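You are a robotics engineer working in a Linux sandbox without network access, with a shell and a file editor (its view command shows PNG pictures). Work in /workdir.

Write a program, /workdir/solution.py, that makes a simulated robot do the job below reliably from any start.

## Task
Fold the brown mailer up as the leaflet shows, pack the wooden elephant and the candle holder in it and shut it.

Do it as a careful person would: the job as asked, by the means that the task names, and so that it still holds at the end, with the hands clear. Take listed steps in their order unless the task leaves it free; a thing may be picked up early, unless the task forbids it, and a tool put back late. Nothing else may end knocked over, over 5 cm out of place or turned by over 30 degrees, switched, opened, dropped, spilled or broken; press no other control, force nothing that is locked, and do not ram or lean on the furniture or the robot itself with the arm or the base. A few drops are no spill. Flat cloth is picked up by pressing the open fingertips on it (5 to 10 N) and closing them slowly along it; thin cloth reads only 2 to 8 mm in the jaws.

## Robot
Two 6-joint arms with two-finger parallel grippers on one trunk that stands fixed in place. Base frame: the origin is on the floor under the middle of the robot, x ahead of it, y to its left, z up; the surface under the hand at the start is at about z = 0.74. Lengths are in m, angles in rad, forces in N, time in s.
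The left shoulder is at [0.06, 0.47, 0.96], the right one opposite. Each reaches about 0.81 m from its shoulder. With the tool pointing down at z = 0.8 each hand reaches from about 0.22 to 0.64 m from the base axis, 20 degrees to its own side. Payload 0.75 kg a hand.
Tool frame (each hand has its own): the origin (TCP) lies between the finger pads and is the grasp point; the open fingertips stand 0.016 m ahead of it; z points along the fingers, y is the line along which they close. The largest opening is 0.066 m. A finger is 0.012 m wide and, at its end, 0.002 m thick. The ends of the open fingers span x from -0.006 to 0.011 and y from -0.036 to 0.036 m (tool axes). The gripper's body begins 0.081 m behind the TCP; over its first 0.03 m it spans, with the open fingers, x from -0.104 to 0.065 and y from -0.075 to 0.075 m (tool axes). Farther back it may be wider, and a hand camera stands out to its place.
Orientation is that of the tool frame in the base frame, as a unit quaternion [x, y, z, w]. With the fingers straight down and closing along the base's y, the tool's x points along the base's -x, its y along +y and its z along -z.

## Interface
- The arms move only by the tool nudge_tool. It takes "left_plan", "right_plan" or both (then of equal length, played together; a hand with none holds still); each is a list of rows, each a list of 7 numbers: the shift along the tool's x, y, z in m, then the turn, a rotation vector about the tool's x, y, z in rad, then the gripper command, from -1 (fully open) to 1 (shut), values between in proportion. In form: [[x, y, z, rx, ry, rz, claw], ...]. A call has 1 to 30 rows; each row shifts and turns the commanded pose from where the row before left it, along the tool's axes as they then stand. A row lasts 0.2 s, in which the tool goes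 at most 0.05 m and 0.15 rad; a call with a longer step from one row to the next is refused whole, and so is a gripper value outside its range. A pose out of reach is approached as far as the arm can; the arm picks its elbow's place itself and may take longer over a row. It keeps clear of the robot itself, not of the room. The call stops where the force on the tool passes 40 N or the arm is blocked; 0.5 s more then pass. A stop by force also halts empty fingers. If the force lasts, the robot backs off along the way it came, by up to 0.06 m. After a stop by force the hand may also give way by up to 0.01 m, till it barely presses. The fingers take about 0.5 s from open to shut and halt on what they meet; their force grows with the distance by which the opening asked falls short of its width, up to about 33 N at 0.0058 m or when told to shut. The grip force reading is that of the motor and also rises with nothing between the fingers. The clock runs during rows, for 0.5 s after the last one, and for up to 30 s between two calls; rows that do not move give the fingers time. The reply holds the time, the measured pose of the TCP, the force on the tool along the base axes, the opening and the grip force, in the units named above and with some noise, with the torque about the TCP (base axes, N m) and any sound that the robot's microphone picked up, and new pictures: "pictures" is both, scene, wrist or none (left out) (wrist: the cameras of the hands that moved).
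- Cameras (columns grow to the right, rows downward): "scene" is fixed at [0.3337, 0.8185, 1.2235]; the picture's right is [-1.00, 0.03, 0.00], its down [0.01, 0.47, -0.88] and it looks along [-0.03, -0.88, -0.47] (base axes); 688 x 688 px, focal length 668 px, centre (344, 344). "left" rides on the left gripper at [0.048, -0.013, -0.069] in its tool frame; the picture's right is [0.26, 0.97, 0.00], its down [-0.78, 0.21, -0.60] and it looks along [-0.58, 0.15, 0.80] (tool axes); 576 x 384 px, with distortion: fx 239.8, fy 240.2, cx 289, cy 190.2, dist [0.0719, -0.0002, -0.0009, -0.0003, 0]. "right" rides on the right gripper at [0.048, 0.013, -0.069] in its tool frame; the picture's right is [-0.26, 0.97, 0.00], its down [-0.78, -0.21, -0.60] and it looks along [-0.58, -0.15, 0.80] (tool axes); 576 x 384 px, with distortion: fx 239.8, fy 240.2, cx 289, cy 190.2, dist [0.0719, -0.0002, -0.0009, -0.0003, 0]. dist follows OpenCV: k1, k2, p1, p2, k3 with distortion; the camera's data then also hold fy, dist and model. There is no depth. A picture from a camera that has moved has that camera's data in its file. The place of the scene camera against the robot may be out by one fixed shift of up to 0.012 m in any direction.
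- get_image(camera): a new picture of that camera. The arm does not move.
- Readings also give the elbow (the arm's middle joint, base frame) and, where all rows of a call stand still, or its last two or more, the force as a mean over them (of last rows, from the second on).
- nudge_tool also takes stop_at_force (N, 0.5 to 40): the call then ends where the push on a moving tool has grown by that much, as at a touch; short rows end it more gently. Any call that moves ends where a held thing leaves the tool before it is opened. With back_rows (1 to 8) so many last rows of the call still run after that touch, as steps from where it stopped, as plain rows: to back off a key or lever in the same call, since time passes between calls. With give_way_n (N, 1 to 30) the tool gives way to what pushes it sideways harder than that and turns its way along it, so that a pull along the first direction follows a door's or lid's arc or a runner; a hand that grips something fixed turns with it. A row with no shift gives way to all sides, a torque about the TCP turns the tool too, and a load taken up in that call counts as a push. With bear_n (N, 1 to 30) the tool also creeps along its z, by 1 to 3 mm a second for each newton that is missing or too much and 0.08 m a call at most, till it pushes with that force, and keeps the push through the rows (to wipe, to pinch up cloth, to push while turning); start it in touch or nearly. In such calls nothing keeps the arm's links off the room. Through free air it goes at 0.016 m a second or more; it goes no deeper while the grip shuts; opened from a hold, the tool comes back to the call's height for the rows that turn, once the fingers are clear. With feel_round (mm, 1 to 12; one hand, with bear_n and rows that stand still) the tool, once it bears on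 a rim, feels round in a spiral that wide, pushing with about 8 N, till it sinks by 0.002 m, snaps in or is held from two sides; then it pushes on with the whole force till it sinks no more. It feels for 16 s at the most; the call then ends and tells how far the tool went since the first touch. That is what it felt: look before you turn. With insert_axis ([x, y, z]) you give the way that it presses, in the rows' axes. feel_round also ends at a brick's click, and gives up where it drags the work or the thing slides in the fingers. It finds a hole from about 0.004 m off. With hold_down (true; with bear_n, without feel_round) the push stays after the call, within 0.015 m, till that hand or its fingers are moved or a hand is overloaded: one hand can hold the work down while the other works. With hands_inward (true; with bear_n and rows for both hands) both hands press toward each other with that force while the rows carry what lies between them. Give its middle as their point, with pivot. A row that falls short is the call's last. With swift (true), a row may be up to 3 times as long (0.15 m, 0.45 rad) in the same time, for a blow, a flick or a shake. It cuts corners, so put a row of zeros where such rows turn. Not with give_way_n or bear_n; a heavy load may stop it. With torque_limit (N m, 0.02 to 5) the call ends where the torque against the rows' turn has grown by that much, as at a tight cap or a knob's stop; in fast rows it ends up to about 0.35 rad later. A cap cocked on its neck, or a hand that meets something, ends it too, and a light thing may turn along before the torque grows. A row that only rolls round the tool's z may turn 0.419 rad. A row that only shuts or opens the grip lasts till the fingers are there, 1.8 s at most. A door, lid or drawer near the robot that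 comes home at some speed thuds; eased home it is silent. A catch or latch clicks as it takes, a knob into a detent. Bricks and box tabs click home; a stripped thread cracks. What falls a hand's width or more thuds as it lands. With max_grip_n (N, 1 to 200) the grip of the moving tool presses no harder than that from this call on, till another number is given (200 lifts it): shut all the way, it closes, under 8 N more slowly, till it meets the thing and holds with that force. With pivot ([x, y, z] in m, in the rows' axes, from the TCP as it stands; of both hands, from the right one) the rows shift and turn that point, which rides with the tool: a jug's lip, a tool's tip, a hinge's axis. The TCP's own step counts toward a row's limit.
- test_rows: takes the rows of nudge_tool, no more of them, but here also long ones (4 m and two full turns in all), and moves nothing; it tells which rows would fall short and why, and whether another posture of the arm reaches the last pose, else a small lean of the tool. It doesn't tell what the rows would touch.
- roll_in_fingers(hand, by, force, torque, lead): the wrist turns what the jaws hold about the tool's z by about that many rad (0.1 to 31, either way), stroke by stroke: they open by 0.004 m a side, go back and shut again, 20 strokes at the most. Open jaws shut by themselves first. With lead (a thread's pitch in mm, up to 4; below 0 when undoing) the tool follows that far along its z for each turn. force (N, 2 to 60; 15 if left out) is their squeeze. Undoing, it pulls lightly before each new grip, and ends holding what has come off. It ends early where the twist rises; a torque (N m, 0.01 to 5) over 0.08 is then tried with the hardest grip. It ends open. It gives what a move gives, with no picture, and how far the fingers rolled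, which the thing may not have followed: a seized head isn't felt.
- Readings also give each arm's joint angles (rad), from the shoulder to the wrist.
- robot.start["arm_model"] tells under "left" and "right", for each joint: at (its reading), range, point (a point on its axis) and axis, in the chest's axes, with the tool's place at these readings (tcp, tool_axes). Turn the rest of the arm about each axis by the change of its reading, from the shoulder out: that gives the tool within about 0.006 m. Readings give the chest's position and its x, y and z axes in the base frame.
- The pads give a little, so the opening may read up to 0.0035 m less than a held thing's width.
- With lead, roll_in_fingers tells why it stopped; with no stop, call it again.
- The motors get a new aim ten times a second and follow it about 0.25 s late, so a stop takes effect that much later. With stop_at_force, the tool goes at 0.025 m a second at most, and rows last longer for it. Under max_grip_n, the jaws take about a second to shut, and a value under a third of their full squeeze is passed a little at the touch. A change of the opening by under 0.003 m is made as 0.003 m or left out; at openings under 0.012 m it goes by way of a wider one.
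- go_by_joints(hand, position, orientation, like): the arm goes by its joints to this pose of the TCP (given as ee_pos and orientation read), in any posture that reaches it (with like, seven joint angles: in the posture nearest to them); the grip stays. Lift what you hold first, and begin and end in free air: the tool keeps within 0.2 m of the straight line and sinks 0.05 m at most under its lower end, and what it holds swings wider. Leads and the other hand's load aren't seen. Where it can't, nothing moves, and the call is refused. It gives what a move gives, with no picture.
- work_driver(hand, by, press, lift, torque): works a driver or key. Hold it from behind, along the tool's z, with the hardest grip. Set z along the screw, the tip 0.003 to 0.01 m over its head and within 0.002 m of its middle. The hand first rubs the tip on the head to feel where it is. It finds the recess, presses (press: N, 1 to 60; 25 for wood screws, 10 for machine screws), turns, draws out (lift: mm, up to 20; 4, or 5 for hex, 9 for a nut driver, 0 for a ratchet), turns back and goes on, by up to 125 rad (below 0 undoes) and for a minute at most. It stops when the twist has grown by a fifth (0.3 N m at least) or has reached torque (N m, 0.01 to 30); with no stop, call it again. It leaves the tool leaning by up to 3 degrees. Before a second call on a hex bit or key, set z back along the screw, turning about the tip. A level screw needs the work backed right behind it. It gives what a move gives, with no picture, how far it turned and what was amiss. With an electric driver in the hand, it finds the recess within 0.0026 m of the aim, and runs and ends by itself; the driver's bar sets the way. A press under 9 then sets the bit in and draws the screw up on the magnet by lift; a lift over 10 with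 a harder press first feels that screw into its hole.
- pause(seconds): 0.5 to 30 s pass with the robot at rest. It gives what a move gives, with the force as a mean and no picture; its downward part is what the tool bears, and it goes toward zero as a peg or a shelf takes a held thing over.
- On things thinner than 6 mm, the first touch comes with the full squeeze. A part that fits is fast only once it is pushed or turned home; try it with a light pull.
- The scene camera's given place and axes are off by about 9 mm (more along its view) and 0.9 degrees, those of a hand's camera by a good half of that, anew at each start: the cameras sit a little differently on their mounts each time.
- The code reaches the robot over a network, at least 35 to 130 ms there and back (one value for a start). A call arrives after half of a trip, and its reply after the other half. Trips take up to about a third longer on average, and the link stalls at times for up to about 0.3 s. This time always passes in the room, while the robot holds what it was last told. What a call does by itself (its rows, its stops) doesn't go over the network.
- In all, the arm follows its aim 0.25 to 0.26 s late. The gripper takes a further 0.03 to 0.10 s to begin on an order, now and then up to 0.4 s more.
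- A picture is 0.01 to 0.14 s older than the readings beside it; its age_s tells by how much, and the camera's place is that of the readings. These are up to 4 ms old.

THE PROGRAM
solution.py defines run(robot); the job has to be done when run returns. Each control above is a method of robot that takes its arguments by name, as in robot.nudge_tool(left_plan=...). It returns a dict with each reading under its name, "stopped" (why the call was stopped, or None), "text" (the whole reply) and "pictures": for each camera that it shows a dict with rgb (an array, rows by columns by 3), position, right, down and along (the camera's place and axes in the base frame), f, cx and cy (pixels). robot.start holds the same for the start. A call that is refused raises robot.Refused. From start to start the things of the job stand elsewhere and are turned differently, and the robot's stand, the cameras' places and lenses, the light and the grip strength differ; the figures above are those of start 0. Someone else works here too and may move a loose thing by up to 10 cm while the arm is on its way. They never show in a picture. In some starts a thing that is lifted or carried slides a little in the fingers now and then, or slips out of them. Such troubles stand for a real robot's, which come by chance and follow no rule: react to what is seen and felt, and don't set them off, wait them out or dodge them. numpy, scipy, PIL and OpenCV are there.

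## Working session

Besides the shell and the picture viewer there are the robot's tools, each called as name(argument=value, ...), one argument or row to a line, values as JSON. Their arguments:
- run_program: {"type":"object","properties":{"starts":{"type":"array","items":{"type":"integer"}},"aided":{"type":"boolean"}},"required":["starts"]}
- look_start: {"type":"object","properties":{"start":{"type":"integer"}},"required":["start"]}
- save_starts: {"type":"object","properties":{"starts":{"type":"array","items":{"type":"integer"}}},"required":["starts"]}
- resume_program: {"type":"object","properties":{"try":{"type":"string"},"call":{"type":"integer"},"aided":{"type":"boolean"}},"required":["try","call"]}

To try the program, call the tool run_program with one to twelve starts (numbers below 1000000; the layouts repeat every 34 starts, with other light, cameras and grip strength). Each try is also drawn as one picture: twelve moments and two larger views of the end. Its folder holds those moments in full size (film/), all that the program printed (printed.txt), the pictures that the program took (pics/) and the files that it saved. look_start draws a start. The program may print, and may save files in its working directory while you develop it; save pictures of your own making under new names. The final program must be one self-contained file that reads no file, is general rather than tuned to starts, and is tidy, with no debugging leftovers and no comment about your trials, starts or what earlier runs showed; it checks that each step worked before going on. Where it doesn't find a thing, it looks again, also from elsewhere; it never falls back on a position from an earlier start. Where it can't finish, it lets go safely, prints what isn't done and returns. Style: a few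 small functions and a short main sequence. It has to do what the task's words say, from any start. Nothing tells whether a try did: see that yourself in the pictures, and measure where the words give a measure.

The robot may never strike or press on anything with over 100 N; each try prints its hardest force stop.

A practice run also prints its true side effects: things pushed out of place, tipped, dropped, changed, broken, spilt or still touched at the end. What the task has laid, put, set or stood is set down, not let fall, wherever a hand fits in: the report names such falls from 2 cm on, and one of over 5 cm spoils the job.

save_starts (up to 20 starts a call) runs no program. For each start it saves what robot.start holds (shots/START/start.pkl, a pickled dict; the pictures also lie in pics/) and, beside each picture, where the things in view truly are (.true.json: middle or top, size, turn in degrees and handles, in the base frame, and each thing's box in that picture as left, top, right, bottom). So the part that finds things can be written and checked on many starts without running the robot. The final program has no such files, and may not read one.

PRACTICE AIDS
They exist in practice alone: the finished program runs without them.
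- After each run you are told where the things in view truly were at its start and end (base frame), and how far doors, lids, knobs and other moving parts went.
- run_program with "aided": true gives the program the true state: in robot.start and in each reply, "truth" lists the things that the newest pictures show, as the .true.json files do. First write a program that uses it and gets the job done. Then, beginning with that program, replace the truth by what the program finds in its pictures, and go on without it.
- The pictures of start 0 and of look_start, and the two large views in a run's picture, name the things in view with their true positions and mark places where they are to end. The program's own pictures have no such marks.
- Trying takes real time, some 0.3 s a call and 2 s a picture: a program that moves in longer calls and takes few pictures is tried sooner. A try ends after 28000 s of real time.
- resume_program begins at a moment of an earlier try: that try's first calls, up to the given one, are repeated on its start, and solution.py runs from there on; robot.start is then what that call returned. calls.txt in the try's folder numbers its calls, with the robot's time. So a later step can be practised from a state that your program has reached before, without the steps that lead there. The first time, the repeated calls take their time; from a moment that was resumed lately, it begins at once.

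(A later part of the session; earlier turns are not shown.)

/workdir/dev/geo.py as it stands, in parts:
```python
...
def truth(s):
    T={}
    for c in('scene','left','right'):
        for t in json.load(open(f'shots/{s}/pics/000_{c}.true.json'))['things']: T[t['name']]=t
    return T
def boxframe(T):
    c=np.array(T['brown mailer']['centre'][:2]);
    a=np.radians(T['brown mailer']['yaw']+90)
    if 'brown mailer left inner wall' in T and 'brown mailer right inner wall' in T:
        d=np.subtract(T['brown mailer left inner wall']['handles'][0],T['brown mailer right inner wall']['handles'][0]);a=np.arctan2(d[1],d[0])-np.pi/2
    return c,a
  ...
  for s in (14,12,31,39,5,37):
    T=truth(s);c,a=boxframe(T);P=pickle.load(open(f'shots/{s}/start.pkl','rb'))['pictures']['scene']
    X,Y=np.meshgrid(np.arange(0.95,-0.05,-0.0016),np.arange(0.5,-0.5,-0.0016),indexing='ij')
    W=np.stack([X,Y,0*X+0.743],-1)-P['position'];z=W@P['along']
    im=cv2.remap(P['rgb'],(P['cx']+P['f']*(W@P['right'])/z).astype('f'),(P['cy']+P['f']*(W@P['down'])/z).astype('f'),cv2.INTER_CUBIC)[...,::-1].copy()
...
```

View /workdir/pics/a.png

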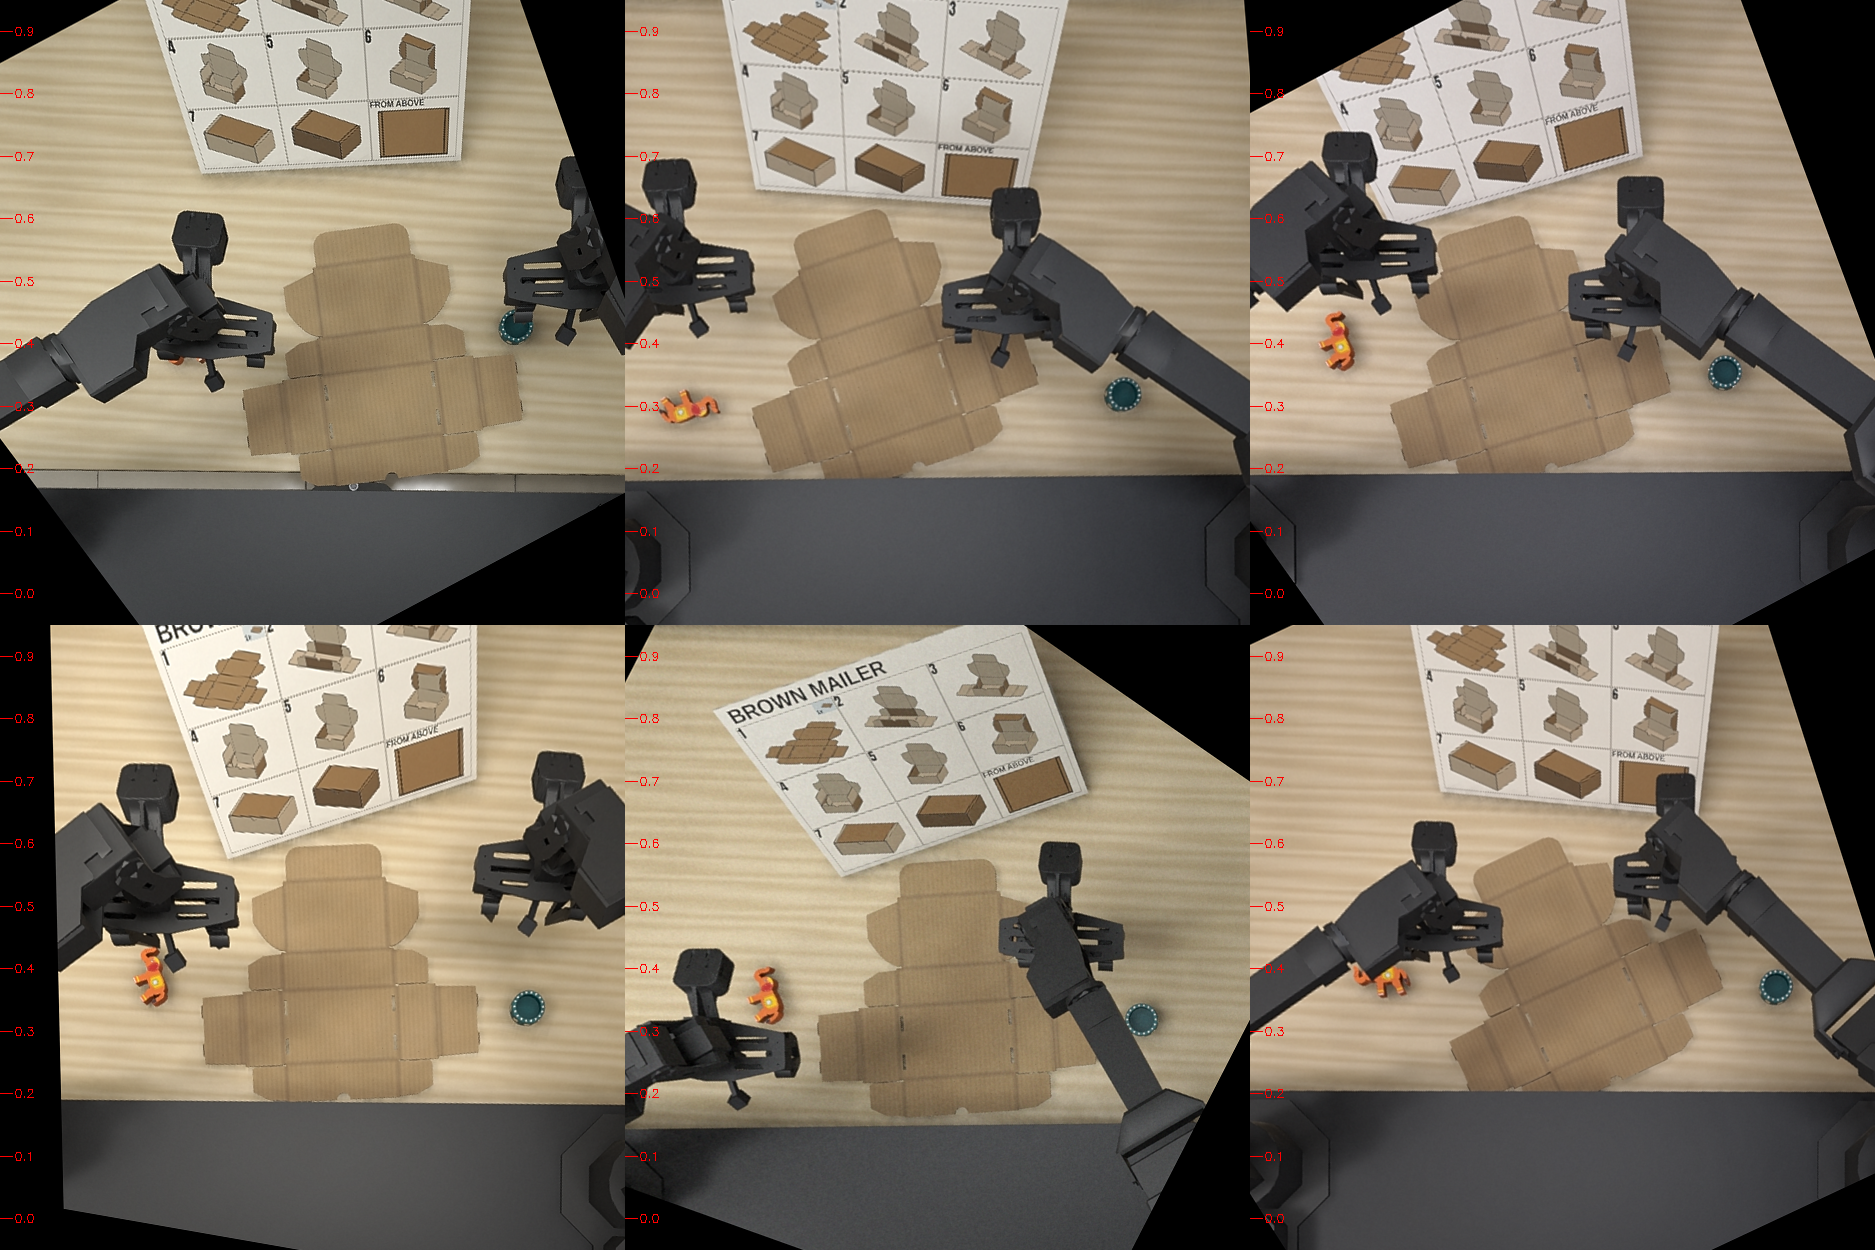

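```bash
cd /workdir; cat > dev/templ.py <<'E'
import sys;sys.path.insert(0,'dev')
from geo import *
res=0.0004
def rect(s):
    T=truth(s);c,a=boxframe(T);P=pickle.load(open(f'shots/{s}/start.pkl','rb'))['pictures']['scene']
    U,V=np.meshgrid(np.arange(0.31,-0.14,-res),np.arange(0.25,-0.25,-res),indexing='ij')
    X=c[0]+U*np.cos(a)-V*np.sin(a);Y=c[1]+U*np.sin(a)+V*np.cos(a)
    W=np.stack([X,Y,0*X+0.7425],-1)-P['position'];z=W@P['along']
    return cv2.remap(P['rgb'],(P['cx']-.5+P['f']*(W@P['right'])/z).astype('f'),(P['cy']-.5+P['f']*(W@P['down'])/z).astype('f'),cv2.INTER_CUBIC)[...,::-1].copy()
a=rect(14)
# align on the creases: fit an affine map by mirror symmetry and known hinge lines
g=cv2.cvtColor(a,cv2.COLOR_BGR2GRAY).astype('f');hp=cv2.GaussianBlur(g,(0,0),3)-cv2.GaussianBlur(g,(0,0),9)
px=lambda u,v:((0.25-v)/res,(0.31-u)/res)
L=[((-.059,-.085),(-.059,.085)),((.059,-.085),(.059,.085)),((.12,-.075),(.12,.075)),((.2346,-.07),(.2346,.07))]
for s in(1,-1):L+=[((.065,s*.09),(.115,s*.09)),((-.065,s*.09),(-.11,s*.09)),((-.055,s*.0933),(.055,s*.0933)),((.13,s*.082),(.225,s*.082)),((-.05,s*.1577),(.05,s*.1577))]
pts=np.vstack([np.linspace(px(*p),px(*q),40) for p,q in L]);c0=np.array(px(0.06,0))
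from scipy.optimize import minimize
from scipy.ndimage import map_coordinates as mc
def H(x):
    return np.array([[1+x[2]/300,x[3]/300,x[0]],[x[4]/300,1+x[5]/300,x[1]],[x[6]/9e4,x[7]/9e4,1]])
def f(x):
    q=np.c_[pts-c0,np.ones(len(pts))]@H(x).T;q=q[:,:2]/q[:,2:]+c0;return mc(hp,q.T[::-1],order=1).mean()
b=min(((f([i,j,0,0,0,0,0,0]),i,j) for i in range(-60,61,2) for j in range(-60,61,2)))
r=minimize(f,[b[1],b[2],0,0,0,0,0,0],method='Powell');print(r.x,r.fun)
Tm=np.array([[1,0,c0[0]],[0,1,c0[1]],[0,0,1]])
a=cv2.warpPerspective(a,Tm@H(r.x)@np.linalg.inv(Tm),a.shape[1::-1],flags=cv2.WARP_INVERSE_MAP|cv2.INTER_CUBIC)
cv2.imwrite('pics/templ.png',a)
half=[(-.1205,0.0),(-.1205,.09),(-.1205,.115),(-.1,.146),(-.062,.146),(-.062,.093),(-.059,.093),(-.059,.154),(-.055,.161),(-.055,.221),(.055,.221),(.055,.161),(.059,.154),(.062,.146),(.1,.146),(.12,.115),(.12,.09)]
for u in np.arange(-.12,.31,.02): cv2.putText(a,'%d'%round(u*1000),(2,int(px(u,0)[1])+4),0,.4,(0,0,255))
for v in np.arange(-.24,.25,.02): cv2.putText(a,'%d'%round(v*1000),(int(px(0,v)[0])-10,12),0,.4,(0,0,255))
for u in np.arange(-.13,.31,.01):
    for v in np.arange(-.24,.25,.01): 
        x,y=np.round(px(u,v)).astype(int);a[y,x]=(255,0,0)
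        if round(u*100)%2==0 and round(v*100)%2==0: a[y-1:y+2,x-1:x+2]=(255,0,0)
cv2.imwrite('pics/a.png',a)
E
python3 dev/templ.py
```

```text
[ 3.7396 42.9256 -2.2149 -3.5083  3.041  -3.7256 -6.8371 -0.6798] -4.690996
```

View /workdir/pics/a.png

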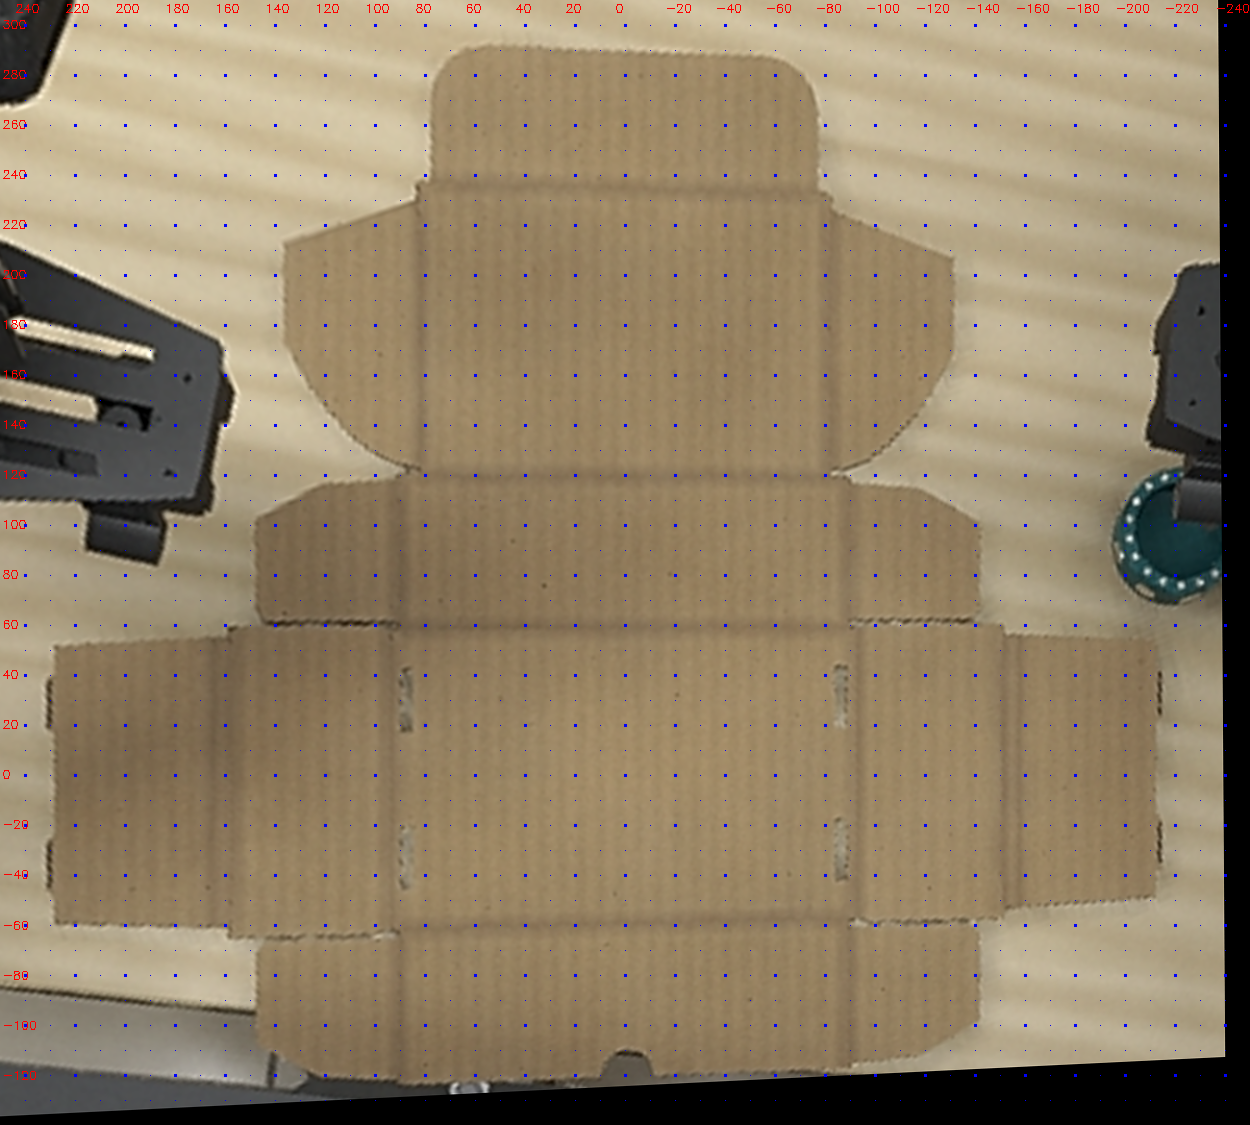

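```bash
cd /workdir; cat > dev/core.py <<'E'
import numpy as np, cv2, pickle, time
from scipy.spatial.transform import Rotation as Rot
np.set_printoptions(precision=4, suppress=True, linewidth=200)
HANDS=('left','right'); SIDE={'left':1,'right':-1}
TABLE=0.74
UP=np.array([0,0,1.])
def unit(v):
    v=np.asarray(v,float); return v/np.linalg.norm(v)
def frame(z,y):
    z=unit(z); y=np.asarray(y,float); y=unit(y-z*(y@z)); return np.column_stack([np.cross(y,z),y,z])
def rx(a): c,s=np.cos(a),np.sin(a); return np.array([[1,0,0],[0,c,-s],[0,s,c]])
def ry(a): c,s=np.cos(a),np.sin(a); return np.array([[c,0,s],[0,1,0],[-s,0,c]])
def rz(a): c,s=np.cos(a),np.sin(a); return np.array([[c,-s,0],[s,c,0],[0,0,1]])
rad=np.radians
UPPER,BEND,FORE,HANDL=0.30585,0.1960,0.3,0.2
LIM=np.array([[-3.054,3.054],[-1.815,1.221],[0.035,3.106],[-3.054,3.054],[-1.832,2.199],[-3.054,3.054]])
def shoulder(h): return np.array([0.06,0.47*SIDE[h],0.96])
def fk(h,q,full=False):
    s=-SIDE[h]; A=rz(s*q[0]); e=shoulder(h)+A@ry(q[1]+BEND)@UP*UPPER
    B=A@ry(q[1]+q[2]); w=e+B@UP*FORE
    C=B@rz(s*q[3]); D=C@ry(q[4]); R=D@rz(s*q[5]); p=w+R@UP*HANDL
    if full: return p,R,[shoulder(h),shoulder(h),e,e,w,w],[s*UP,A[:,1],A[:,1],s*B[:,2],C[:,1],s*R[:,2]]
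    return p,R
def ik(h,p,R,near=None):
    s=-SIDE[h]; w=p-R[:,2]*HANDL-shoulder(h); d=np.linalg.norm(w)
    c=(d*d-UPPER**2-FORE**2)/(2*UPPER*FORE)
    if abs(c)>1: return None
    k=np.arccos(c); head=np.arctan2(w[1],w[0])
    q2=np.arctan2(np.hypot(w[0],w[1]),w[2])-np.arctan2(FORE*np.sin(k),UPPER+FORE*np.cos(k))-BEND; q3=k+BEND
    M=(rz(head)@ry(q2+q3)).T@R
    q5=np.arccos(np.clip(M[2,2],-1,1)); a=np.arctan2(M[1,2],M[0,2]); b=np.arctan2(M[2,1],-M[2,0])
    wrap=lambda x:(x+np.pi)%(2*np.pi)-np.pi
    Q=[np.array([s*head,q2,q3,s*a,q5,s*b]),np.array([s*head,q2,q3,wrap(s*a+np.pi),-q5,wrap(s*b+np.pi)])]
    if near is None: return Q[0]
    return min(Q,key=lambda q:np.abs(q-near).sum())
def margin(q): return -1 if q is None else min((q-LIM[:,0]).min(),(LIM[:,1]-q).min())
def truth(r):
    T={t['name'].replace('brown mailer ',''):t for t in r.get('truth',[])}
    return T
SHORT={'front wall':'F','back wall':'B','left front ear':'lfe','right front ear':'rfe','left back ear':'lbe','right back ear':'rbe','left outer wall':'lo','left wall top':'lt','left inner wall':'li','right outer wall':'ro','right wall top':'rt','right inner wall':'ri','lid':'lid','left lid wing':'lw','right lid wing':'rw','tuck flap':'tk'}
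def tline(r):
    T=truth(r); m=T.get('brown mailer')
    return (f"{m['centre']} {m['yaw']+90:.0f} tilt {m['tilt']} " if m else '')+' '.join(f"{v}={T[k]['now']:.0f}" for k,v in SHORT.items() if k in T and abs(T[k]['now'])>0.4)+' ?'+','.join(v for k,v in SHORT.items() if k not in T)
class Rig:
    def __init__(s,robot):
        s.robot=robot; s.r=robot.start; s.log=[]; s.n=0
        s.cmd={h:s.pose(h) for h in HANDS}; s.claw={h:-1. for h in HANDS}
    def pose(s,h):
        return np.array(s.r[h+'_ee_pos']), Rot.from_quat(s.r[h+'_orientation']).as_matrix()
    def q(s,h): return np.delete(s.r[h+'_joint angles'],2)
    def go(s,step=0.04,turn=0.14,pictures='none',hold=0,tag='',**kw):
        """left/right: list of (p,R[,claw]) waypoints"""
        T={h:kw.pop(h) for h in HANDS if h in kw}
        T={h:(v if isinstance(v,list) else [v]) for h,v in T.items()}
        m=max(map(len,T.values())); plans={h:[] for h in T}
        for k in range(m):
            W={h:v[min(k,len(v)-1)] for h,v in T.items()}; n=1
            for h,w in W.items():
                n=max(n,int(np.ceil(np.linalg.norm(w[0]-s.cmd[h][0])/step-1e-6)),int(np.ceil(Rot.from_matrix(s.cmd[h][1].T@w[1]).magnitude()/turn-1e-6)))
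            for h,w in W.items():
                p0,R0=s.cmd[h]; rv=Rot.from_matrix(R0.T@w[1]).as_rotvec()/n; d=(w[0]-p0)/n; c0=s.claw[h]; c1=w[2] if len(w)>2 else c0
                for i in range(n):
                    plans[h].append([*map(float,R0.T@d),*map(float,rv),float(c0+(c1-c0)*(i+1)/n)]); R0=R0@Rot.from_rotvec(rv).as_matrix()
                    q=ik(h,p0+d*(i+1),R0)
                    if margin(q)<0.02: print('!! reach',h,tag,k,i,q)
                s.cmd[h]=(np.array(w[0],float),w[1]); s.claw[h]=c1
        for h in T: plans[h]+=[[0,0,0,0,0,0,float(s.claw[h])]]*hold
        n=len(plans[h])
        for i in range(0,n,30):
            s.r=s.robot.nudge_tool(**{h+'_plan':v[i:i+30] for h,v in plans.items()},pictures=pictures if i+30>=n else 'none',**kw); s.n+=1
        s.report(tag,T)
        return s.r
    def report(s,tag,hands):
        o=f"#{s.n} {tag} t={s.r['time']}"
        for h in hands:
            p,R=s.cmd[h]; q,Q=s.pose(h)
            o+=f" | {h[0]} e{((q-p)*1000).round(1)} r{np.degrees(Rot.from_matrix(Q@R.T).as_rotvec()).round(0)} F{np.round(s.r[h+'_wrist_force'])} w{s.r[h+'_grip_width']*1000:.1f}"
        extra=[l for l in s.r['text'].split('\n') if not l.startswith(('time','left_','right_','chest','left joints','right joints'))]
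        print(o,s.r['stopped'] or '',*extra); print('     ',tline(s.r))
        s.log.append(dict(s.r,n=s.n,tag=tag,cmd=dict(s.cmd),pictures={k:{a:b for a,b in v.items() if a!='rgb'} for k,v in s.r.get('pictures',{}).items()}))
    def save(s): pickle.dump(s.log,open('log.pkl','wb'))
def lean(az,tilt,roll=0):
    """tool pointing down, its tip swung by tilt toward azimuth az; roll 0: big camera on the upper side"""
    return rz(rad(az))@ry(np.pi-rad(tilt))@rz(rad(roll))
E
cat > dev/e1.py <<'E'
def run(robot):
    g=Rig(robot)
    for h in HANDS: print(fk(h,g.q(h))[0]-g.pose(h)[0])
    m=truth(robot.start)['brown mailer']; c=np.array(m['centre']); c[2]=0.74
    park={h:(np.array([0.28,0.36*SIDE[h],1.0]),lean(-SIDE[h]*30,0)) for h in HANDS}
    g.go(**park,pictures='scene')
    for h in HANDS:
        s=SIDE[h]
        for (dx,dy,z,az,tilt,roll) in [(0,.08,.22,0,-20,0),(0,.08,.14,0,-20,0),(0,.08,.2,-60,-15,0),(0,.08,.12,-60,-15,0),(-.03,.12,.12,-60,10,0),(-.03,.12,.16,-60,10,0),(-.03,.16,.12,-90,25,0),(-.03,.12,.15,-90,25,60),(0.05,.12,.15,-90,25,-60),(0.08,.10,.15,-120,0,0),(0.0,.0,.15,-60,10,0),(0.0,.0,.08,-60,10,0),(0,.08,.22,0,-20,0)]:
            g.go(**{h:(c+[dx,dy*s,z],lean(az*s,tilt,roll*s))},pictures='wrist',hold=2)
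        g.go(**{h:park[h]})
    g.save()
E
cat dev/core.py dev/e1.py > solution.py
```

```text
(no output)
```

run_program(
  starts=[5,39,22],
  aided=true,
)

```text
start 5: the program ran to its end; ended at 66 s after 29 calls; force stops 0; side effects: none; picture: runs/005_start5/film.png
truly, at the start (base frame, m): brown mailer middle [0.315, -0.041, 0.741], turned -87.0 degrees; wooden elephant middle [0.385, 0.263, 0.748], turned -159.0 degrees; brown mailer inside top [0.319, -0.04, 0.743], turned -87.0 degrees; candle holder middle [0.342, -0.339, 0.75], turned -90.0 degrees; brown mailer right inner wall middle [0.325, -0.231, 0.741], turned to 0.0 degrees (shut 90.0, open 0.0); brown mailer right wall top middle [0.323, -0.198, 0.741], turned to 0.0 degrees (shut 90.0, open 0.0); brown mailer right back ear middle [0.409, -0.152, 0.741], turned to 0.0 degrees (shut 90.0, open 0.0); brown mailer right outer wall middle [0.321, -0.164, 0.741], turned to -0.0 degrees (shut 90.0, open 0.0); brown mailer right lid wing middle [0.498, -0.136, 0.741], turned to 0.0 degrees (shut 90.0, open 0.0); brown mailer right front ear middle [0.233, -0.161, 0.741], turned to -0.0 degrees (shut 90.0, open 0.0); brown mailer left outer wall middle [0.308, 0.083, 0.741], turned to -0.0 degrees (shut 90.0, open 0.0); brown mailer left wall top middle [0.306, 0.117, 0.741], turned to 0.0 degrees (shut 90.0, open 0.0); brown mailer left front ear middle [0.22, 0.071, 0.741], turned to -0.0 degrees (shut 90.0, open 0.0); brown mailer left inner wall middle [0.304, 0.15, 0.741], turned to 0.0 degrees (shut 90.0, open 0.0); brown mailer back wall middle [0.404, -0.036, 0.741], turned to -0.0 degrees (shut 90.0, open 0.0); brown mailer left back ear middle [0.397, 0.08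, 0.741], turned to 0.0 degrees (shut 90.0, open 0.0)
truly, at the end (base frame, m): brown mailer middle [0.315, -0.041, 0.741], turned -87.0 degrees; wooden elephant middle [0.385, 0.263, 0.748], turned -159.0 degrees; brown mailer inside top [0.319, -0.04, 0.743], turned -87.0 degrees; candle holder middle [0.342, -0.339, 0.75], turned -90.0 degrees; brown mailer right inner wall middle [0.325, -0.231, 0.741], turned to 0.0 degrees (shut 90.0, open 0.0); brown mailer right wall top middle [0.323, -0.198, 0.741], turned to 0.0 degrees (shut 90.0, open 0.0); brown mailer right outer wall middle [0.321, -0.164, 0.741], turned to -0.0 degrees (shut 90.0, open 0.0); brown mailer right front ear middle [0.233, -0.161, 0.741], turned to -0.0 degrees (shut 90.0, open 0.0); brown mailer left inner wall middle [0.304, 0.15, 0.741], turned to 0.0 degrees (shut 90.0, open 0.0); brown mailer right back ear middle [0.409, -0.152, 0.741], turned to 0.0 degrees (shut 90.0, open 0.0); brown mailer left wall top middle [0.306, 0.117, 0.741], turned to 0.0 degrees (shut 90.0, open 0.0); brown mailer left outer wall middle [0.308, 0.083, 0.741], turned to -0.0 degrees (shut 90.0, open 0.0); brown mailer left front ear middle [0.22, 0.071, 0.741], turned to -0.0 degrees (shut 90.0, open 0.0); brown mailer left back ear middle [0.397, 0.08, 0.741], turned to 0.0 degrees (shut 90.0, open 0.0); brown mailer right lid wing middle [0.498, -0.136, 0.741], turned to 0.0 degrees (shut 90.0, open 0.0); brown mailer front wall middle [0.225, -0.045, 0.741], turned to 0.0 degrees (shut 90.0, open 0.0)
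truly, parts that move: brown mailer right inner wall turns from 90 (shut) to 0 (open) degrees: 0 at the start, 0 to 0 on the way, 0 at the end; brown mailer right wall top turns from 90 (shut) to 0 (open) degrees: 0 at the start, 0 to 0 on the way, 0 at the end; brown mailer right back ear turns from 90 (shut) to 0 (open) degrees: 0 at the start, 0 to 0 on the way, 0 at the end; brown mailer right outer wall turns from 90 (shut) to 0 (open) degrees: -0 at the start, -0 to -0 on the way, -0 at the end; brown mailer right lid wing turns from 90 (shut) to 0 (open) degrees: 0 at the start, 0 to 0 on the way, 0 at the end; brown mailer right front ear turns from 90 (shut) to 0 (open) degrees: -0 at the start, -0 to -0 on the way, -0 at the end; brown mailer left outer wall turns from 90 (shut) to 0 (open) degrees: -0 at the start, -0 to -0 on the way, -0 at the end; brown mailer left wall top turns from 90 (shut) to 0 (open) degrees: 0 at the start, 0 to 0 on the way, 0 at the end
.315, -0.041, 0.741] 3 tilt 0  ?rbe,rt,rw,tk
#10  t=21.9 | l e[-3.4  0.1  1.8] r[-0. -0. -0.] F[-8.  7. -1.] w65.9 
      [0.315, -0.041, 0.741] 3 tilt 0  ?rfe,rt,ri,rw
#11  t=25.3 | l e[-2.   0.5  3. ] r[-0.  0.  0.] F[-10.  12.  -2.] w65.9 
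      [0.315, -0.041, 0.741] 3 tilt 0  ?rfe,ro,rt,ri
#12  t=27.9 | l e[-2.5  3.4  0.6] r[ 0.  0. -0.] F[-7. 14.  0.] w65.9 
      [0.315, -0.041, 0.741] 3 tilt 0  ?li,lw,rw,tk
#13  t=29.3 | l e[ 0.2 -3.3  6.1] r[-1. -0. -0.] F[ 1. -3.  3.] w65.9 
      [0.315, -0.041, 0.741] 3 tilt 0  ?li,lw,rw,tk
#14  t=32.1 | l e[ -1.5   0.1 -14.9] r[ 2.  1. -0.] F[ 6. -8. -1.] w65.9 
      [0.315, -0.041, 0.741] 3 tilt 0  ?rt,ri,rw,tk
#15  t=34.5 | l e[-0.4 -3.1 -0.2] r[-1.  1.  0.] F[ 7. -4.  2.] w65.9 
      [0.315, -0.041, 0.741] 3 tilt 0  ?B,lid,lw,tk
#16  t=36.9 | r e[ 0.8 -1.6  1.6] r[-0. -1.  0.] F[-8. -9. -2.] w65.9 
      [0.315, -0.041, 0.741] 3 tilt 0  ?lt,li,lw,tk
#17  t=38.3 | r e[2.7 1.9 6.4] r[-0. -1. -0.] F[2. 1. 3.] w65.9 
      [0.315, -0.041, 0.741] 3 tilt 0  ?lt,li,lw,tk
#18  t=40.9 | r e[ -0.5  -2.5 -13.7] r[-2.  1. -0.] F[ 2.  2. -5.] w65.9 
      [0.315, -0.041, 0.741] 3 tilt 0  ?lt,li,lw,tk
#19  t=42.2 | r e[1.7 1.9 5.3] r[ 1. -1.  0.] F[1. 1. 4.] w65.9 
      [0.315, -0.041, 0.741] 3 tilt 0  ?lt,li,lw,tk
#20  t=44.0 | r e[ 0.1 -0.6 -6.3] r[-1.  0.  0.] F[ 5.  8. -3.] w65.9 
      [0.315, -0.041, 0.741] 3 tilt 0  ?lt,li,lw,tk
#21  t=45.2 | r e[ -2.7  -4.3 -10.1] r[-1.  1.  0.] F[-1.  0. -6.] w65.9 
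      [0.315, -0.041, 0.741] 3 tilt 0  ?lt,li,lw,tk
#22  t=47.2 | r e[ 0.1  1.3 -1.1] r[-0. -0.  0.] F[ 6.  4. -1.] w65.9 
      [0.315, -0.041, 0.741] 3 tilt 0  ?lt,li,lw,tk
#23  t=49.8 | r e[-0.6 -2.4 -3.6] r[-1.  0. -0.] F[-3. -2. -3.] w65.9 
      [0.315, -0.041, 0.741] 3 tilt 0  ?lt,li,lw,tk
#24  t=53.8 | r e[-1.   0.   2.5] r[-0. -0.  0.] F[-8. -5. -0.] w65.9 
      [0.315, -0.041, 0.741] 3 tilt 0  ?lfe,lt,li,lw
#25  t=57.2 | r e[ 0.5 -1.6  2.8] r[-0. -0. -0.] F[-7. -7. -0.] w65.9 
      [0.315, -0.041, 0.741] 3 tilt 0  ?lfe,lo,lt,li
#26  t=59.7 | r e[ 1.3 -4.1 -2. ] r[-1. -0.  0.] F[-4. -8.  0.] w65.9 
      [0.315, -0.041, 0.741] 3 tilt 0  ?ri,lw,rw,tk
#27  t=61.1 | r e[3.2 0.3 4.7] r[ 0. -1.  0.] F[1. 2. 4.] w65.9 
      [0.315, -0.041, 0.741] 3 tilt 0  ?ri,lw,rw,tk
#28  t=63.9 | r e[ -1.5  -0.1 -13.3] r[-2.  1.  0.] F[-1. -0. -5.] w65.9 
      [0.315, -0.041, 0.741] 3 tilt 0  ?lt,li,lw,tk
#29  t=65.9 | r e[0.4 4.6 0.7] r[-0.  1. -0.] F[6. 4. 3.] w65.9 
      [0.315, -0.041, 0.741] 3 tilt 0  ?B,lid,lw,tk

start 39: the program ran to its end; ended at 66 s after 29 calls; force stops 0; side effects: none; picture: runs/005_start39/film.png
truly, at the start (base frame, m): brown mailer middle [0.315, -0.041, 0.741], turned -87.0 degrees; wooden elephant middle [0.385, 0.263, 0.748], turned -159.0 degrees; brown mailer inside top [0.319, -0.04, 0.743], turned -87.0 degrees; candle holder middle [0.342, -0.339, 0.75], turned -90.0 degrees; brown mailer right inner wall middle [0.325, -0.231, 0.741], turned to 0.0 degrees (shut 90.0, open 0.0); brown mailer right wall top middle [0.323, -0.198, 0.741], turned to 0.0 degrees (shut 90.0, open 0.0); brown mailer right back ear middle [0.409, -0.152, 0.741], turned to 0.0 degrees (shut 90.0, open 0.0); brown mailer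 right outer wall middle [0.321, -0.164, 0.741], turned to -0.0 degrees (shut 90.0, open 0.0); brown mailer right lid wing middle [0.498, -0.136, 0.741], turned to 0.0 degrees (shut 90.0, open 0.0); brown mailer right front ear middle [0.233, -0.161, 0.741], turned to -0.0 degrees (shut 90.0, open 0.0); brown mailer left wall top middle [0.306, 0.117, 0.741], turned to 0.0 degrees (shut 90.0, open 0.0); brown mailer left inner wall middle [0.304, 0.15, 0.741], turned to 0.0 degrees (shut 90.0, open 0.0); brown mailer left outer wall middle [0.308, 0.083, 0.741], turned to -0.0 degrees (shut 90.0, open 0.0); brown mailer left back ear middle [0.397, 0.08, 0.741], turned to 0.0 degrees (shut 90.0, open 0.0); brown mailer left front ear middle [0.22, 0.071, 0.741], turned to -0.0 degrees (shut 90.0, open 0.0); brown mailer back wall middle [0.404, -0.036, 0.741], turned to -0.0 degrees (shut 90.0, open 0.0)
truly, at the end (base frame, m): brown mailer middle [0.315, -0.041, 0.741], turned -87.0 degrees; wooden elephant middle [0.385, 0.263, 0.748], turned -159.0 degrees; brown mailer inside top [0.319, -0.04, 0.743], turned -87.0 degrees; candle holder middle [0.342, -0.339, 0.75], turned -90.0 degrees; brown mailer right inner wall middle [0.325, -0.231, 0.741], turned to 0.0 degrees (shut 90.0, open 0.0); brown mailer right wall top middle [0.323, -0.198, 0.741], turned to 0.0 degrees (shut 90.0, open 0.0); brown mailer right outer wall middle [0.321, -0.164, 0.741], turned to -0.0 degrees (shut 90.0, open 0.0); brown mailer right front ear middle [0.233, -0.161, 0.741], turned to -0.0 degrees (shut 90.0, open 0.0); brown mailer left inner wall middle [0.304, 0.15, 0.741], turned to 0.0 degrees (shut 90.0, open 0.0); brown mailer right back ear middle [0.409, -0.152, 0.741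], turned to 0.0 degrees (shut 90.0, open 0.0); brown mailer left wall top middle [0.306, 0.117, 0.741], turned to 0.0 degrees (shut 90.0, open 0.0); brown mailer left outer wall middle [0.308, 0.083, 0.741], turned to -0.0 degrees (shut 90.0, open 0.0); brown mailer left front ear middle [0.22, 0.071, 0.741], turned to -0.0 degrees (shut 90.0, open 0.0); brown mailer left back ear middle [0.397, 0.08, 0.741], turned to 0.0 degrees (shut 90.0, open 0.0); brown mailer right lid wing middle [0.498, -0.136, 0.741], turned to 0.0 degrees (shut 90.0, open 0.0); brown mailer front wall middle [0.225, -0.045, 0.741], turned to 0.0 degrees (shut 90.0, open 0.0)
truly, parts that move: brown mailer right inner wall turns from 90 (shut) to 0 (open) degrees: 0 at the start, 0 to 0 on the way, 0 at the end; brown mailer right wall top turns from 90 (shut) to 0 (open) degrees: 0 at the start, 0 to 0 on the way, 0 at the end; brown mailer right back ear turns from 90 (shut) to 0 (open) degrees: 0 at the start, 0 to 0 on the way, 0 at the end; brown mailer right outer wall turns from 90 (shut) to 0 (open) degrees: -0 at the start, -0 to -0 on the way, -0 at the end; brown mailer right lid wing turns from 90 (shut) to 0 (open) degrees: 0 at the start, 0 to 0 on the way, 0 at the end; brown mailer right front ear turns from 90 (shut) to 0 (open) degrees: -0 at the start, -0 to -0 on the way, -0 at the end; brown mailer left wall top turns from 90 (shut) to 0 (open) degrees: 0 at the start, 0 to 0 on the way, 0 at the end; brown mailer left inner wall turns from 90 (shut) to 0 (open) degrees: 0 at the start, 0 to 0 on the way, 0 at the end
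.315, -0.041, 0.741] 3 tilt 0  ?rbe,rt,rw,tk
#10  t=21.8 | l e[-3.6  1.2  2.9] r[-0. -0. -0.] F[-8.  7. -1.] w66.0 
      [0.315, -0.041, 0.741] 3 tilt 0  ?rfe,rt,ri,rw
#11  t=25.2 | l e[-0.9  0.4  2.8] r[-0.  0.  0.] F[-10.  12.  -1.] w66.0 
      [0.315, -0.041, 0.741] 3 tilt 0  ?rfe,ro,rt,ri
#12  t=27.8 | l e[-0.5  2.6  2.6] r[ 0. -0. -0.] F[-7. 14. -0.] w66.0 
      [0.315, -0.041, 0.741] 3 tilt 0  ?li,lw,rw,tk
#13  t=29.2 | l e[ 2.5 -3.9  7.1] r[-1. -1. -0.] F[ 1. -5.  4.] w66.0 
      [0.315, -0.041, 0.741] 3 tilt 0  ?li,lw,rw,tk
#14  t=32.0 | l e[ -0.4  -0.1 -17.1] r[ 2.  1. -0.] F[-1.  0. -6.] w66.0 
      [0.315, -0.041, 0.741] 3 tilt 0  ?rt,ri,rw,tk
#15  t=34.4 | l e[ 1.3 -3.1  0.1] r[-0.  0. -0.] F[ 7. -4.  4.] w66.0 
      [0.315, -0.041, 0.741] 3 tilt 0  ?B,lid,lw,tk
#16  t=36.8 | r e[ 0.9 -4.2 -1.4] r[-0. -1.  0.] F[-7. -9. -2.] w66.0 
      [0.315, -0.041, 0.741] 3 tilt 0  ?lt,li,lw,tk
#17  t=38.2 | r e[ 1.9 -0.2  5.5] r[ 0. -1. -0.] F[1. 1. 3.] w66.0 
      [0.315, -0.041, 0.741] 3 tilt 0  ?lt,li,lw,tk
#18  t=40.8 | r e[ -0.6  -2.4 -15.3] r[-2.  1. -0.] F[ 0.  1. -5.] w66.0 
      [0.315, -0.041, 0.741] 3 tilt 0  ?lt,li,lw,tk
#19  t=42.2 | r e[2.8 2.6 6.8] r[ 0. -1.  0.] F[1. 2. 2.] w66.0 
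      [0.315, -0.041, 0.741] 3 tilt 0  ?lt,li,lw,tk
#20  t=44.1 | r e[ 1.  -0.8 -7.1] r[-1.  0.  0.] F[ 5.  7. -2.] w66.0 
      [0.315, -0.041, 0.741] 3 tilt 0  ?lt,li,lw,tk
#21  t=45.3 | r e[ -0.7  -4.4 -12.1] r[-2.  1.  0.] F[-1.  0. -6.] w66.0 
      [0.315, -0.041, 0.741] 3 tilt 0  ?lt,li,lw,tk
#22  t=47.3 | r e[ 1.   1.6 -1.2] r[-0. -0.  0.] F[4. 5. 0.] w66.0 
      [0.315, -0.041, 0.741] 3 tilt 0  ?lt,li,lw,tk
#23  t=49.9 | r e[-0.8 -2.6 -4.4] r[-1.  0. -0.] F[-2. -1. -3.] w66.0 
      [0.315, -0.041, 0.741] 3 tilt 0  ?lt,li,lw,tk
#24  t=53.9 | r e[-1.4  0.   2.8] r[ 0. -0.  0.] F[-8. -5. -1.] w66.0 
      [0.315, -0.041, 0.741] 3 tilt 0  ?lfe,lt,li,lw
#25  t=57.3 | r e[-0.5 -1.3  2.9] r[-0. -0. -0.] F[-8. -8. -1.] w66.0 
      [0.315, -0.041, 0.741] 3 tilt 0  ?lfe,lo,lt,li
#26  t=59.9 | r e[ 2.4 -0.5  2. ] r[-0. -0. -0.] F[2. 0. 2.] w66.0 
      [0.315, -0.041, 0.741] 3 tilt 0  ?ri,lw,rw,tk
#27  t=61.3 | r e[2.7 0.1 7.5] r[ 0. -1. -0.] F[1. 2. 3.] w66.0 
      [0.315, -0.041, 0.741] 3 tilt 0  ?ri,lw,rw,tk
#28  t=64.1 | r e[ -0.5  -1.  -13.7] r[-1.  1.  0.] F[-2. -0. -5.] w66.0 
      [0.315, -0.041, 0.741] 3 tilt 0  ?lt,li,lw,tk
#29  t=66.1 | r e[ 2.   1.8 -0.8] r[-0.  0.  0.] F[7. 4. 3.] w66.0 
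      [0.315, -0.041, 0.741] 3 tilt 0  ?B,lid,lw,tk

start 22: the program ran to its end; ended at 65 s after 29 calls; force stops 0; side effects: none; picture: runs/005_start22/film.png
truly, at the start (base frame, m): brown mailer middle [0.294, 0.028, 0.741], turned -85.0 degrees; wooden elephant middle [0.352, 0.386, 0.748], turned 142.0 degrees; brown mailer inside top [0.298, 0.028, 0.743], turned -85.0 degrees; candle holder middle [0.401, -0.245, 0.75], turned -121.0 degrees; brown mailer right outer wall middle [0.305, -0.096, 0.741], turned to -0.0 degrees (shut 90.0, open 0.0); brown mailer right wall top middle [0.308, -0.129, 0.741], turned to 0.0 degrees (shut 90.0, open 0.0); brown mailer right back ear middle [0.392, -0.08, 0.741], turned to 0.0 degrees (shut 90.0, open 0.0); brown mailer right inner wall middle [0.311, -0.163, 0.741], turned to 0.0 degrees (shut 90.0, open 0.0); brown mailer left inner wall middle [0.278, 0.218, 0.741], turned to 0.0 degrees (shut 90.0, open 0.0); brown mailer right front ear middle [0.216, -0.095, 0.741], turned to -0.0 degrees (shut 90.0, open 0.0); brown mailer left back ear middle [0.373, 0.151, 0.741], turned to 0.0 degrees (shut 90.0, open 0.0); brown mailer left wall top middle [0.281, 0.185, 0.741], turned to 0.0 degrees (shut 90.0, open 0.0); brown mailer back wall middle [0.384, 0.035, 0.741], turned to -0.0 degrees (shut 90.0, open 0.0); brown mailer left outer wall middle [0.284, 0.151, 0.741], turned to -0.0 degrees (shut 90.0, open 0.0); brown mailer right lid wing middle [0.481, -0.061, 0.741], turned to 0.0 degrees (shut 90.0, open 0.0); brown mailer left lid wing middle [0.463, 0.147, 0.741], turned to 0.0 degrees (shut 90.0, open 0.0)
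truly, at the end (base frame, m): brown mailer middle [0.294, 0.028, 0.741], turned -85.0 degrees; wooden elephant middle [0.352, 0.386, 0.748], turned 142.0 degrees; brown mailer inside top [0.298, 0.028, 0.743], turned -85.0 degrees; candle holder middle [0.401, -0.245, 0.75], turned -121.0 degrees; brown mailer left inner wall middle [0.278, 0.218, 0.741], turned to 0.0 degrees (shut 90.0, open 0.0); brown mailer left wall top middle [0.281, 0.185, 0.741], turned to 0.0 degrees (shut 90.0, open 0.0); brown mailer right inner wall middle [0.311, -0.163, 0.741], turned to 0.0 degrees (shut 90.0, open 0.0); brown mailer left outer wall middle [0.284, 0.151, 0.741], turned to -0.0 degrees (shut 90.0, open 0.0); brown mailer left back ear middle [0.373, 0.151, 0.741], turned to 0.0 degrees (shut 90.0, open 0.0); brown mailer right wall top middle [0.308, -0.129, 0.741], turned to 0.0 degrees (shut 90.0, open 0.0); brown mailer left front ear middle [0.197, 0.136, 0.741], turned to -0.0 degrees (shut 90.0, open 0.0); brown mailer right outer wall middle [0.305, -0.096, 0.741], turned to -0.0 degrees (shut 90.0, open 0.0); brown mailer right front ear middle [0.216, -0.095, 0.741], turned to -0.0 degrees (shut 90.0, open 0.0); brown mailer left lid wing middle [0.463, 0.147, 0.741], turned to 0.0 degrees (shut 90.0, open 0.0); brown mailer right back ear middle [0.392, -0.08, 0.741], turned to 0.0 degrees (shut 90.0, open 0.0); brown mailer back wall middle [0.384, 0.035, 0.741], turned to -0.0 degrees (shut 90.0, open 0.0)
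truly, parts that move: brown mailer right outer wall turns from 90 (shut) to 0 (open) degrees: -0 at the start, -0 to -0 on the way, -0 at the end; brown mailer right wall top turns from 90 (shut) to 0 (open) degrees: 0 at the start, 0 to 0 on the way, 0 at the end; brown mailer right back ear turns from 90 (shut) to 0 (open) degrees: 0 at the start, 0 to 0 on the way, 0 at the end; brown mailer right inner wall turns from 90 (shut) to 0 (open) degrees: 0 at the start, 0 to 0 on the way, 0 at the end; brown mailer left inner wall turns from 90 (shut) to 0 (open) degrees: 0 at the start, 0 to 0 on the way, 0 at the end; brown mailer right front ear turns from 90 (shut) to 0 (open) degrees: -0 at the start, -0 to -0 on the way, -0 at the end; brown mailer left back ear turns from 90 (shut) to 0 (open) degrees: 0 at the start, 0 to 0 on the way, 0 at the end; brown mailer left wall top turns from 90 (shut) to 0 (open) degrees: 0 at the start, 0 to 0 on the way, 0 at the end
] w65.9 
      [0.294, 0.028, 0.741] 5 tilt 0  ?rt,ri,rw,tk
#10  t=21.4 | l e[-1.8 -0.1  3.2] r[-0. -1. -0.] F[-6.  5.  0.] w65.9 
      [0.294, 0.028, 0.741] 5 tilt 0  ?rfe,rt,ri,rw
#11  t=24.7 | l e[0.2 0.6 3.5] r[-0. -0.  0.] F[-6.  8. -0.] w65.9 
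      [0.294, 0.028, 0.741] 5 tilt 0  ?rfe,ro,rt,ri
#12  t=27.3 | l e[0.3 2.1 2.6] r[ 0. -0. -0.] F[-4.  9.  1.] w65.9 
      [0.294, 0.028, 0.741] 5 tilt 0  ?ri,lw,rw,tk
#13  t=28.7 | l e[ 2.3 -1.7  6.6] r[-0. -1. -0.] F[ 0. -1.  4.] w65.9 
      [0.294, 0.028, 0.741] 5 tilt 0  ?li,lw,rw,tk
#14  t=31.5 | l e[ -0.7   0.8 -15.4] r[ 2.  1. -0.] F[ 0. -2. -5.] w65.9 
      [0.294, 0.028, 0.741] 5 tilt 0  ?rt,ri,rw,tk
#15  t=33.5 | l e[-0.1 -4.1 -1.7] r[ 0.  1. -0.] F[ 6. -4.  3.] w65.9 
      [0.294, 0.028, 0.741] 5 tilt 0  ?F,lid,rw,tk
#16  t=36.0 | r e[ 0.8 -1.8  3.5] r[ 0. -1. -0.] F[ -8. -11.  -3.] w65.9 
      [0.294, 0.028, 0.741] 5 tilt 0  ?lfe,lbe,lw,tk
#17  t=37.4 | r e[2.9 0.6 7.3] r[ 0. -1. -0.] F[-0.  0.  3.] w65.9 
      [0.294, 0.028, 0.741] 5 tilt 0  ?lt,li,lw,tk
#18  t=40.0 | r e[ 0.9  0.  -2.8] r[-1. -0. -0.] F[2. 4. 0.] w65.9 
      [0.294, 0.028, 0.741] 5 tilt 0  ?lbe,lt,lw,tk
#19  t=41.4 | r e[2.1 3.3 8.9] r[ 1. -1. -0.] F[1. 1. 3.] w65.9 
      [0.294, 0.028, 0.741] 5 tilt 0  ?lt,li,lw,tk
#20  t=43.2 | r e[ 0.5 -1.2 -7.8] r[-1.  0. -0.] F[ 5.  9. -3.] w65.9 
      [0.294, 0.028, 0.741] 5 tilt 0  ?lbe,lt,lw,tk
#21  t=44.4 | r e[ -0.6  -2.6 -11. ] r[-1.  1. -0.] F[-0.  1. -6.] w65.9 
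      [0.294, 0.028, 0.741] 5 tilt 0  ?lbe,lt,lw,tk
#22  t=46.3 | r e[-1.1  1.2 -4.9] r[-1.  0.  0.] F[ 5.  7. -3.] w65.9 
      [0.294, 0.028, 0.741] 5 tilt 0  ?lbe,lo,lw,tk
#23  t=48.9 | r e[ 0.3 -2.5 -1.4] r[-0.  0. -1.] F[-2. -4. -3.] w65.9 
      [0.294, 0.028, 0.741] 5 tilt 0  ?lbe,lt,lw,tk
#24  t=52.9 | r e[-2.1 -0.1  4.9] r[ 0. -0.  0.] F[-6. -7.  1.] w65.9 
      [0.294, 0.028, 0.741] 5 tilt 0  ?lfe,lt,lw,tk
#25  t=56.3 | r e[ 0.3 -0.3  5.2] r[ 0. -0. -1.] F[ -7. -10.  -0.] w65.9 
      [0.294, 0.028, 0.741] 5 tilt 0  ?lfe,lo,lt,li
#26  t=58.9 | r e[ 0.5 -0.3  4.6] r[-0. -0.  0.] F[-3. -6.  1.] w65.9 
      [0.294, 0.028, 0.741] 5 tilt 0  ?li,lw,rw,tk
#27  t=60.2 | r e[2.4 3.1 8.9] r[ 1. -1.  0.] F[1. 1. 3.] w65.9 
      [0.294, 0.028, 0.741] 5 tilt 0  ?li,lw,rw,tk
#28  t=63.0 | r e[ -0.3   0.1 -14.8] r[-1.  1.  0.] F[ 2.  3. -5.] w65.9 
      [0.294, 0.028, 0.741] 5 tilt 0  ?lbe,lt,lw,tk
#29  t=65.2 | r e[-0.5  4.9 -0.2] r[ 0.  0. -0.] F[6. 3. 3.] w65.9 
      [0.294, 0.028, 0.741] 5 tilt 0  ?F,lid,rw,tk
```

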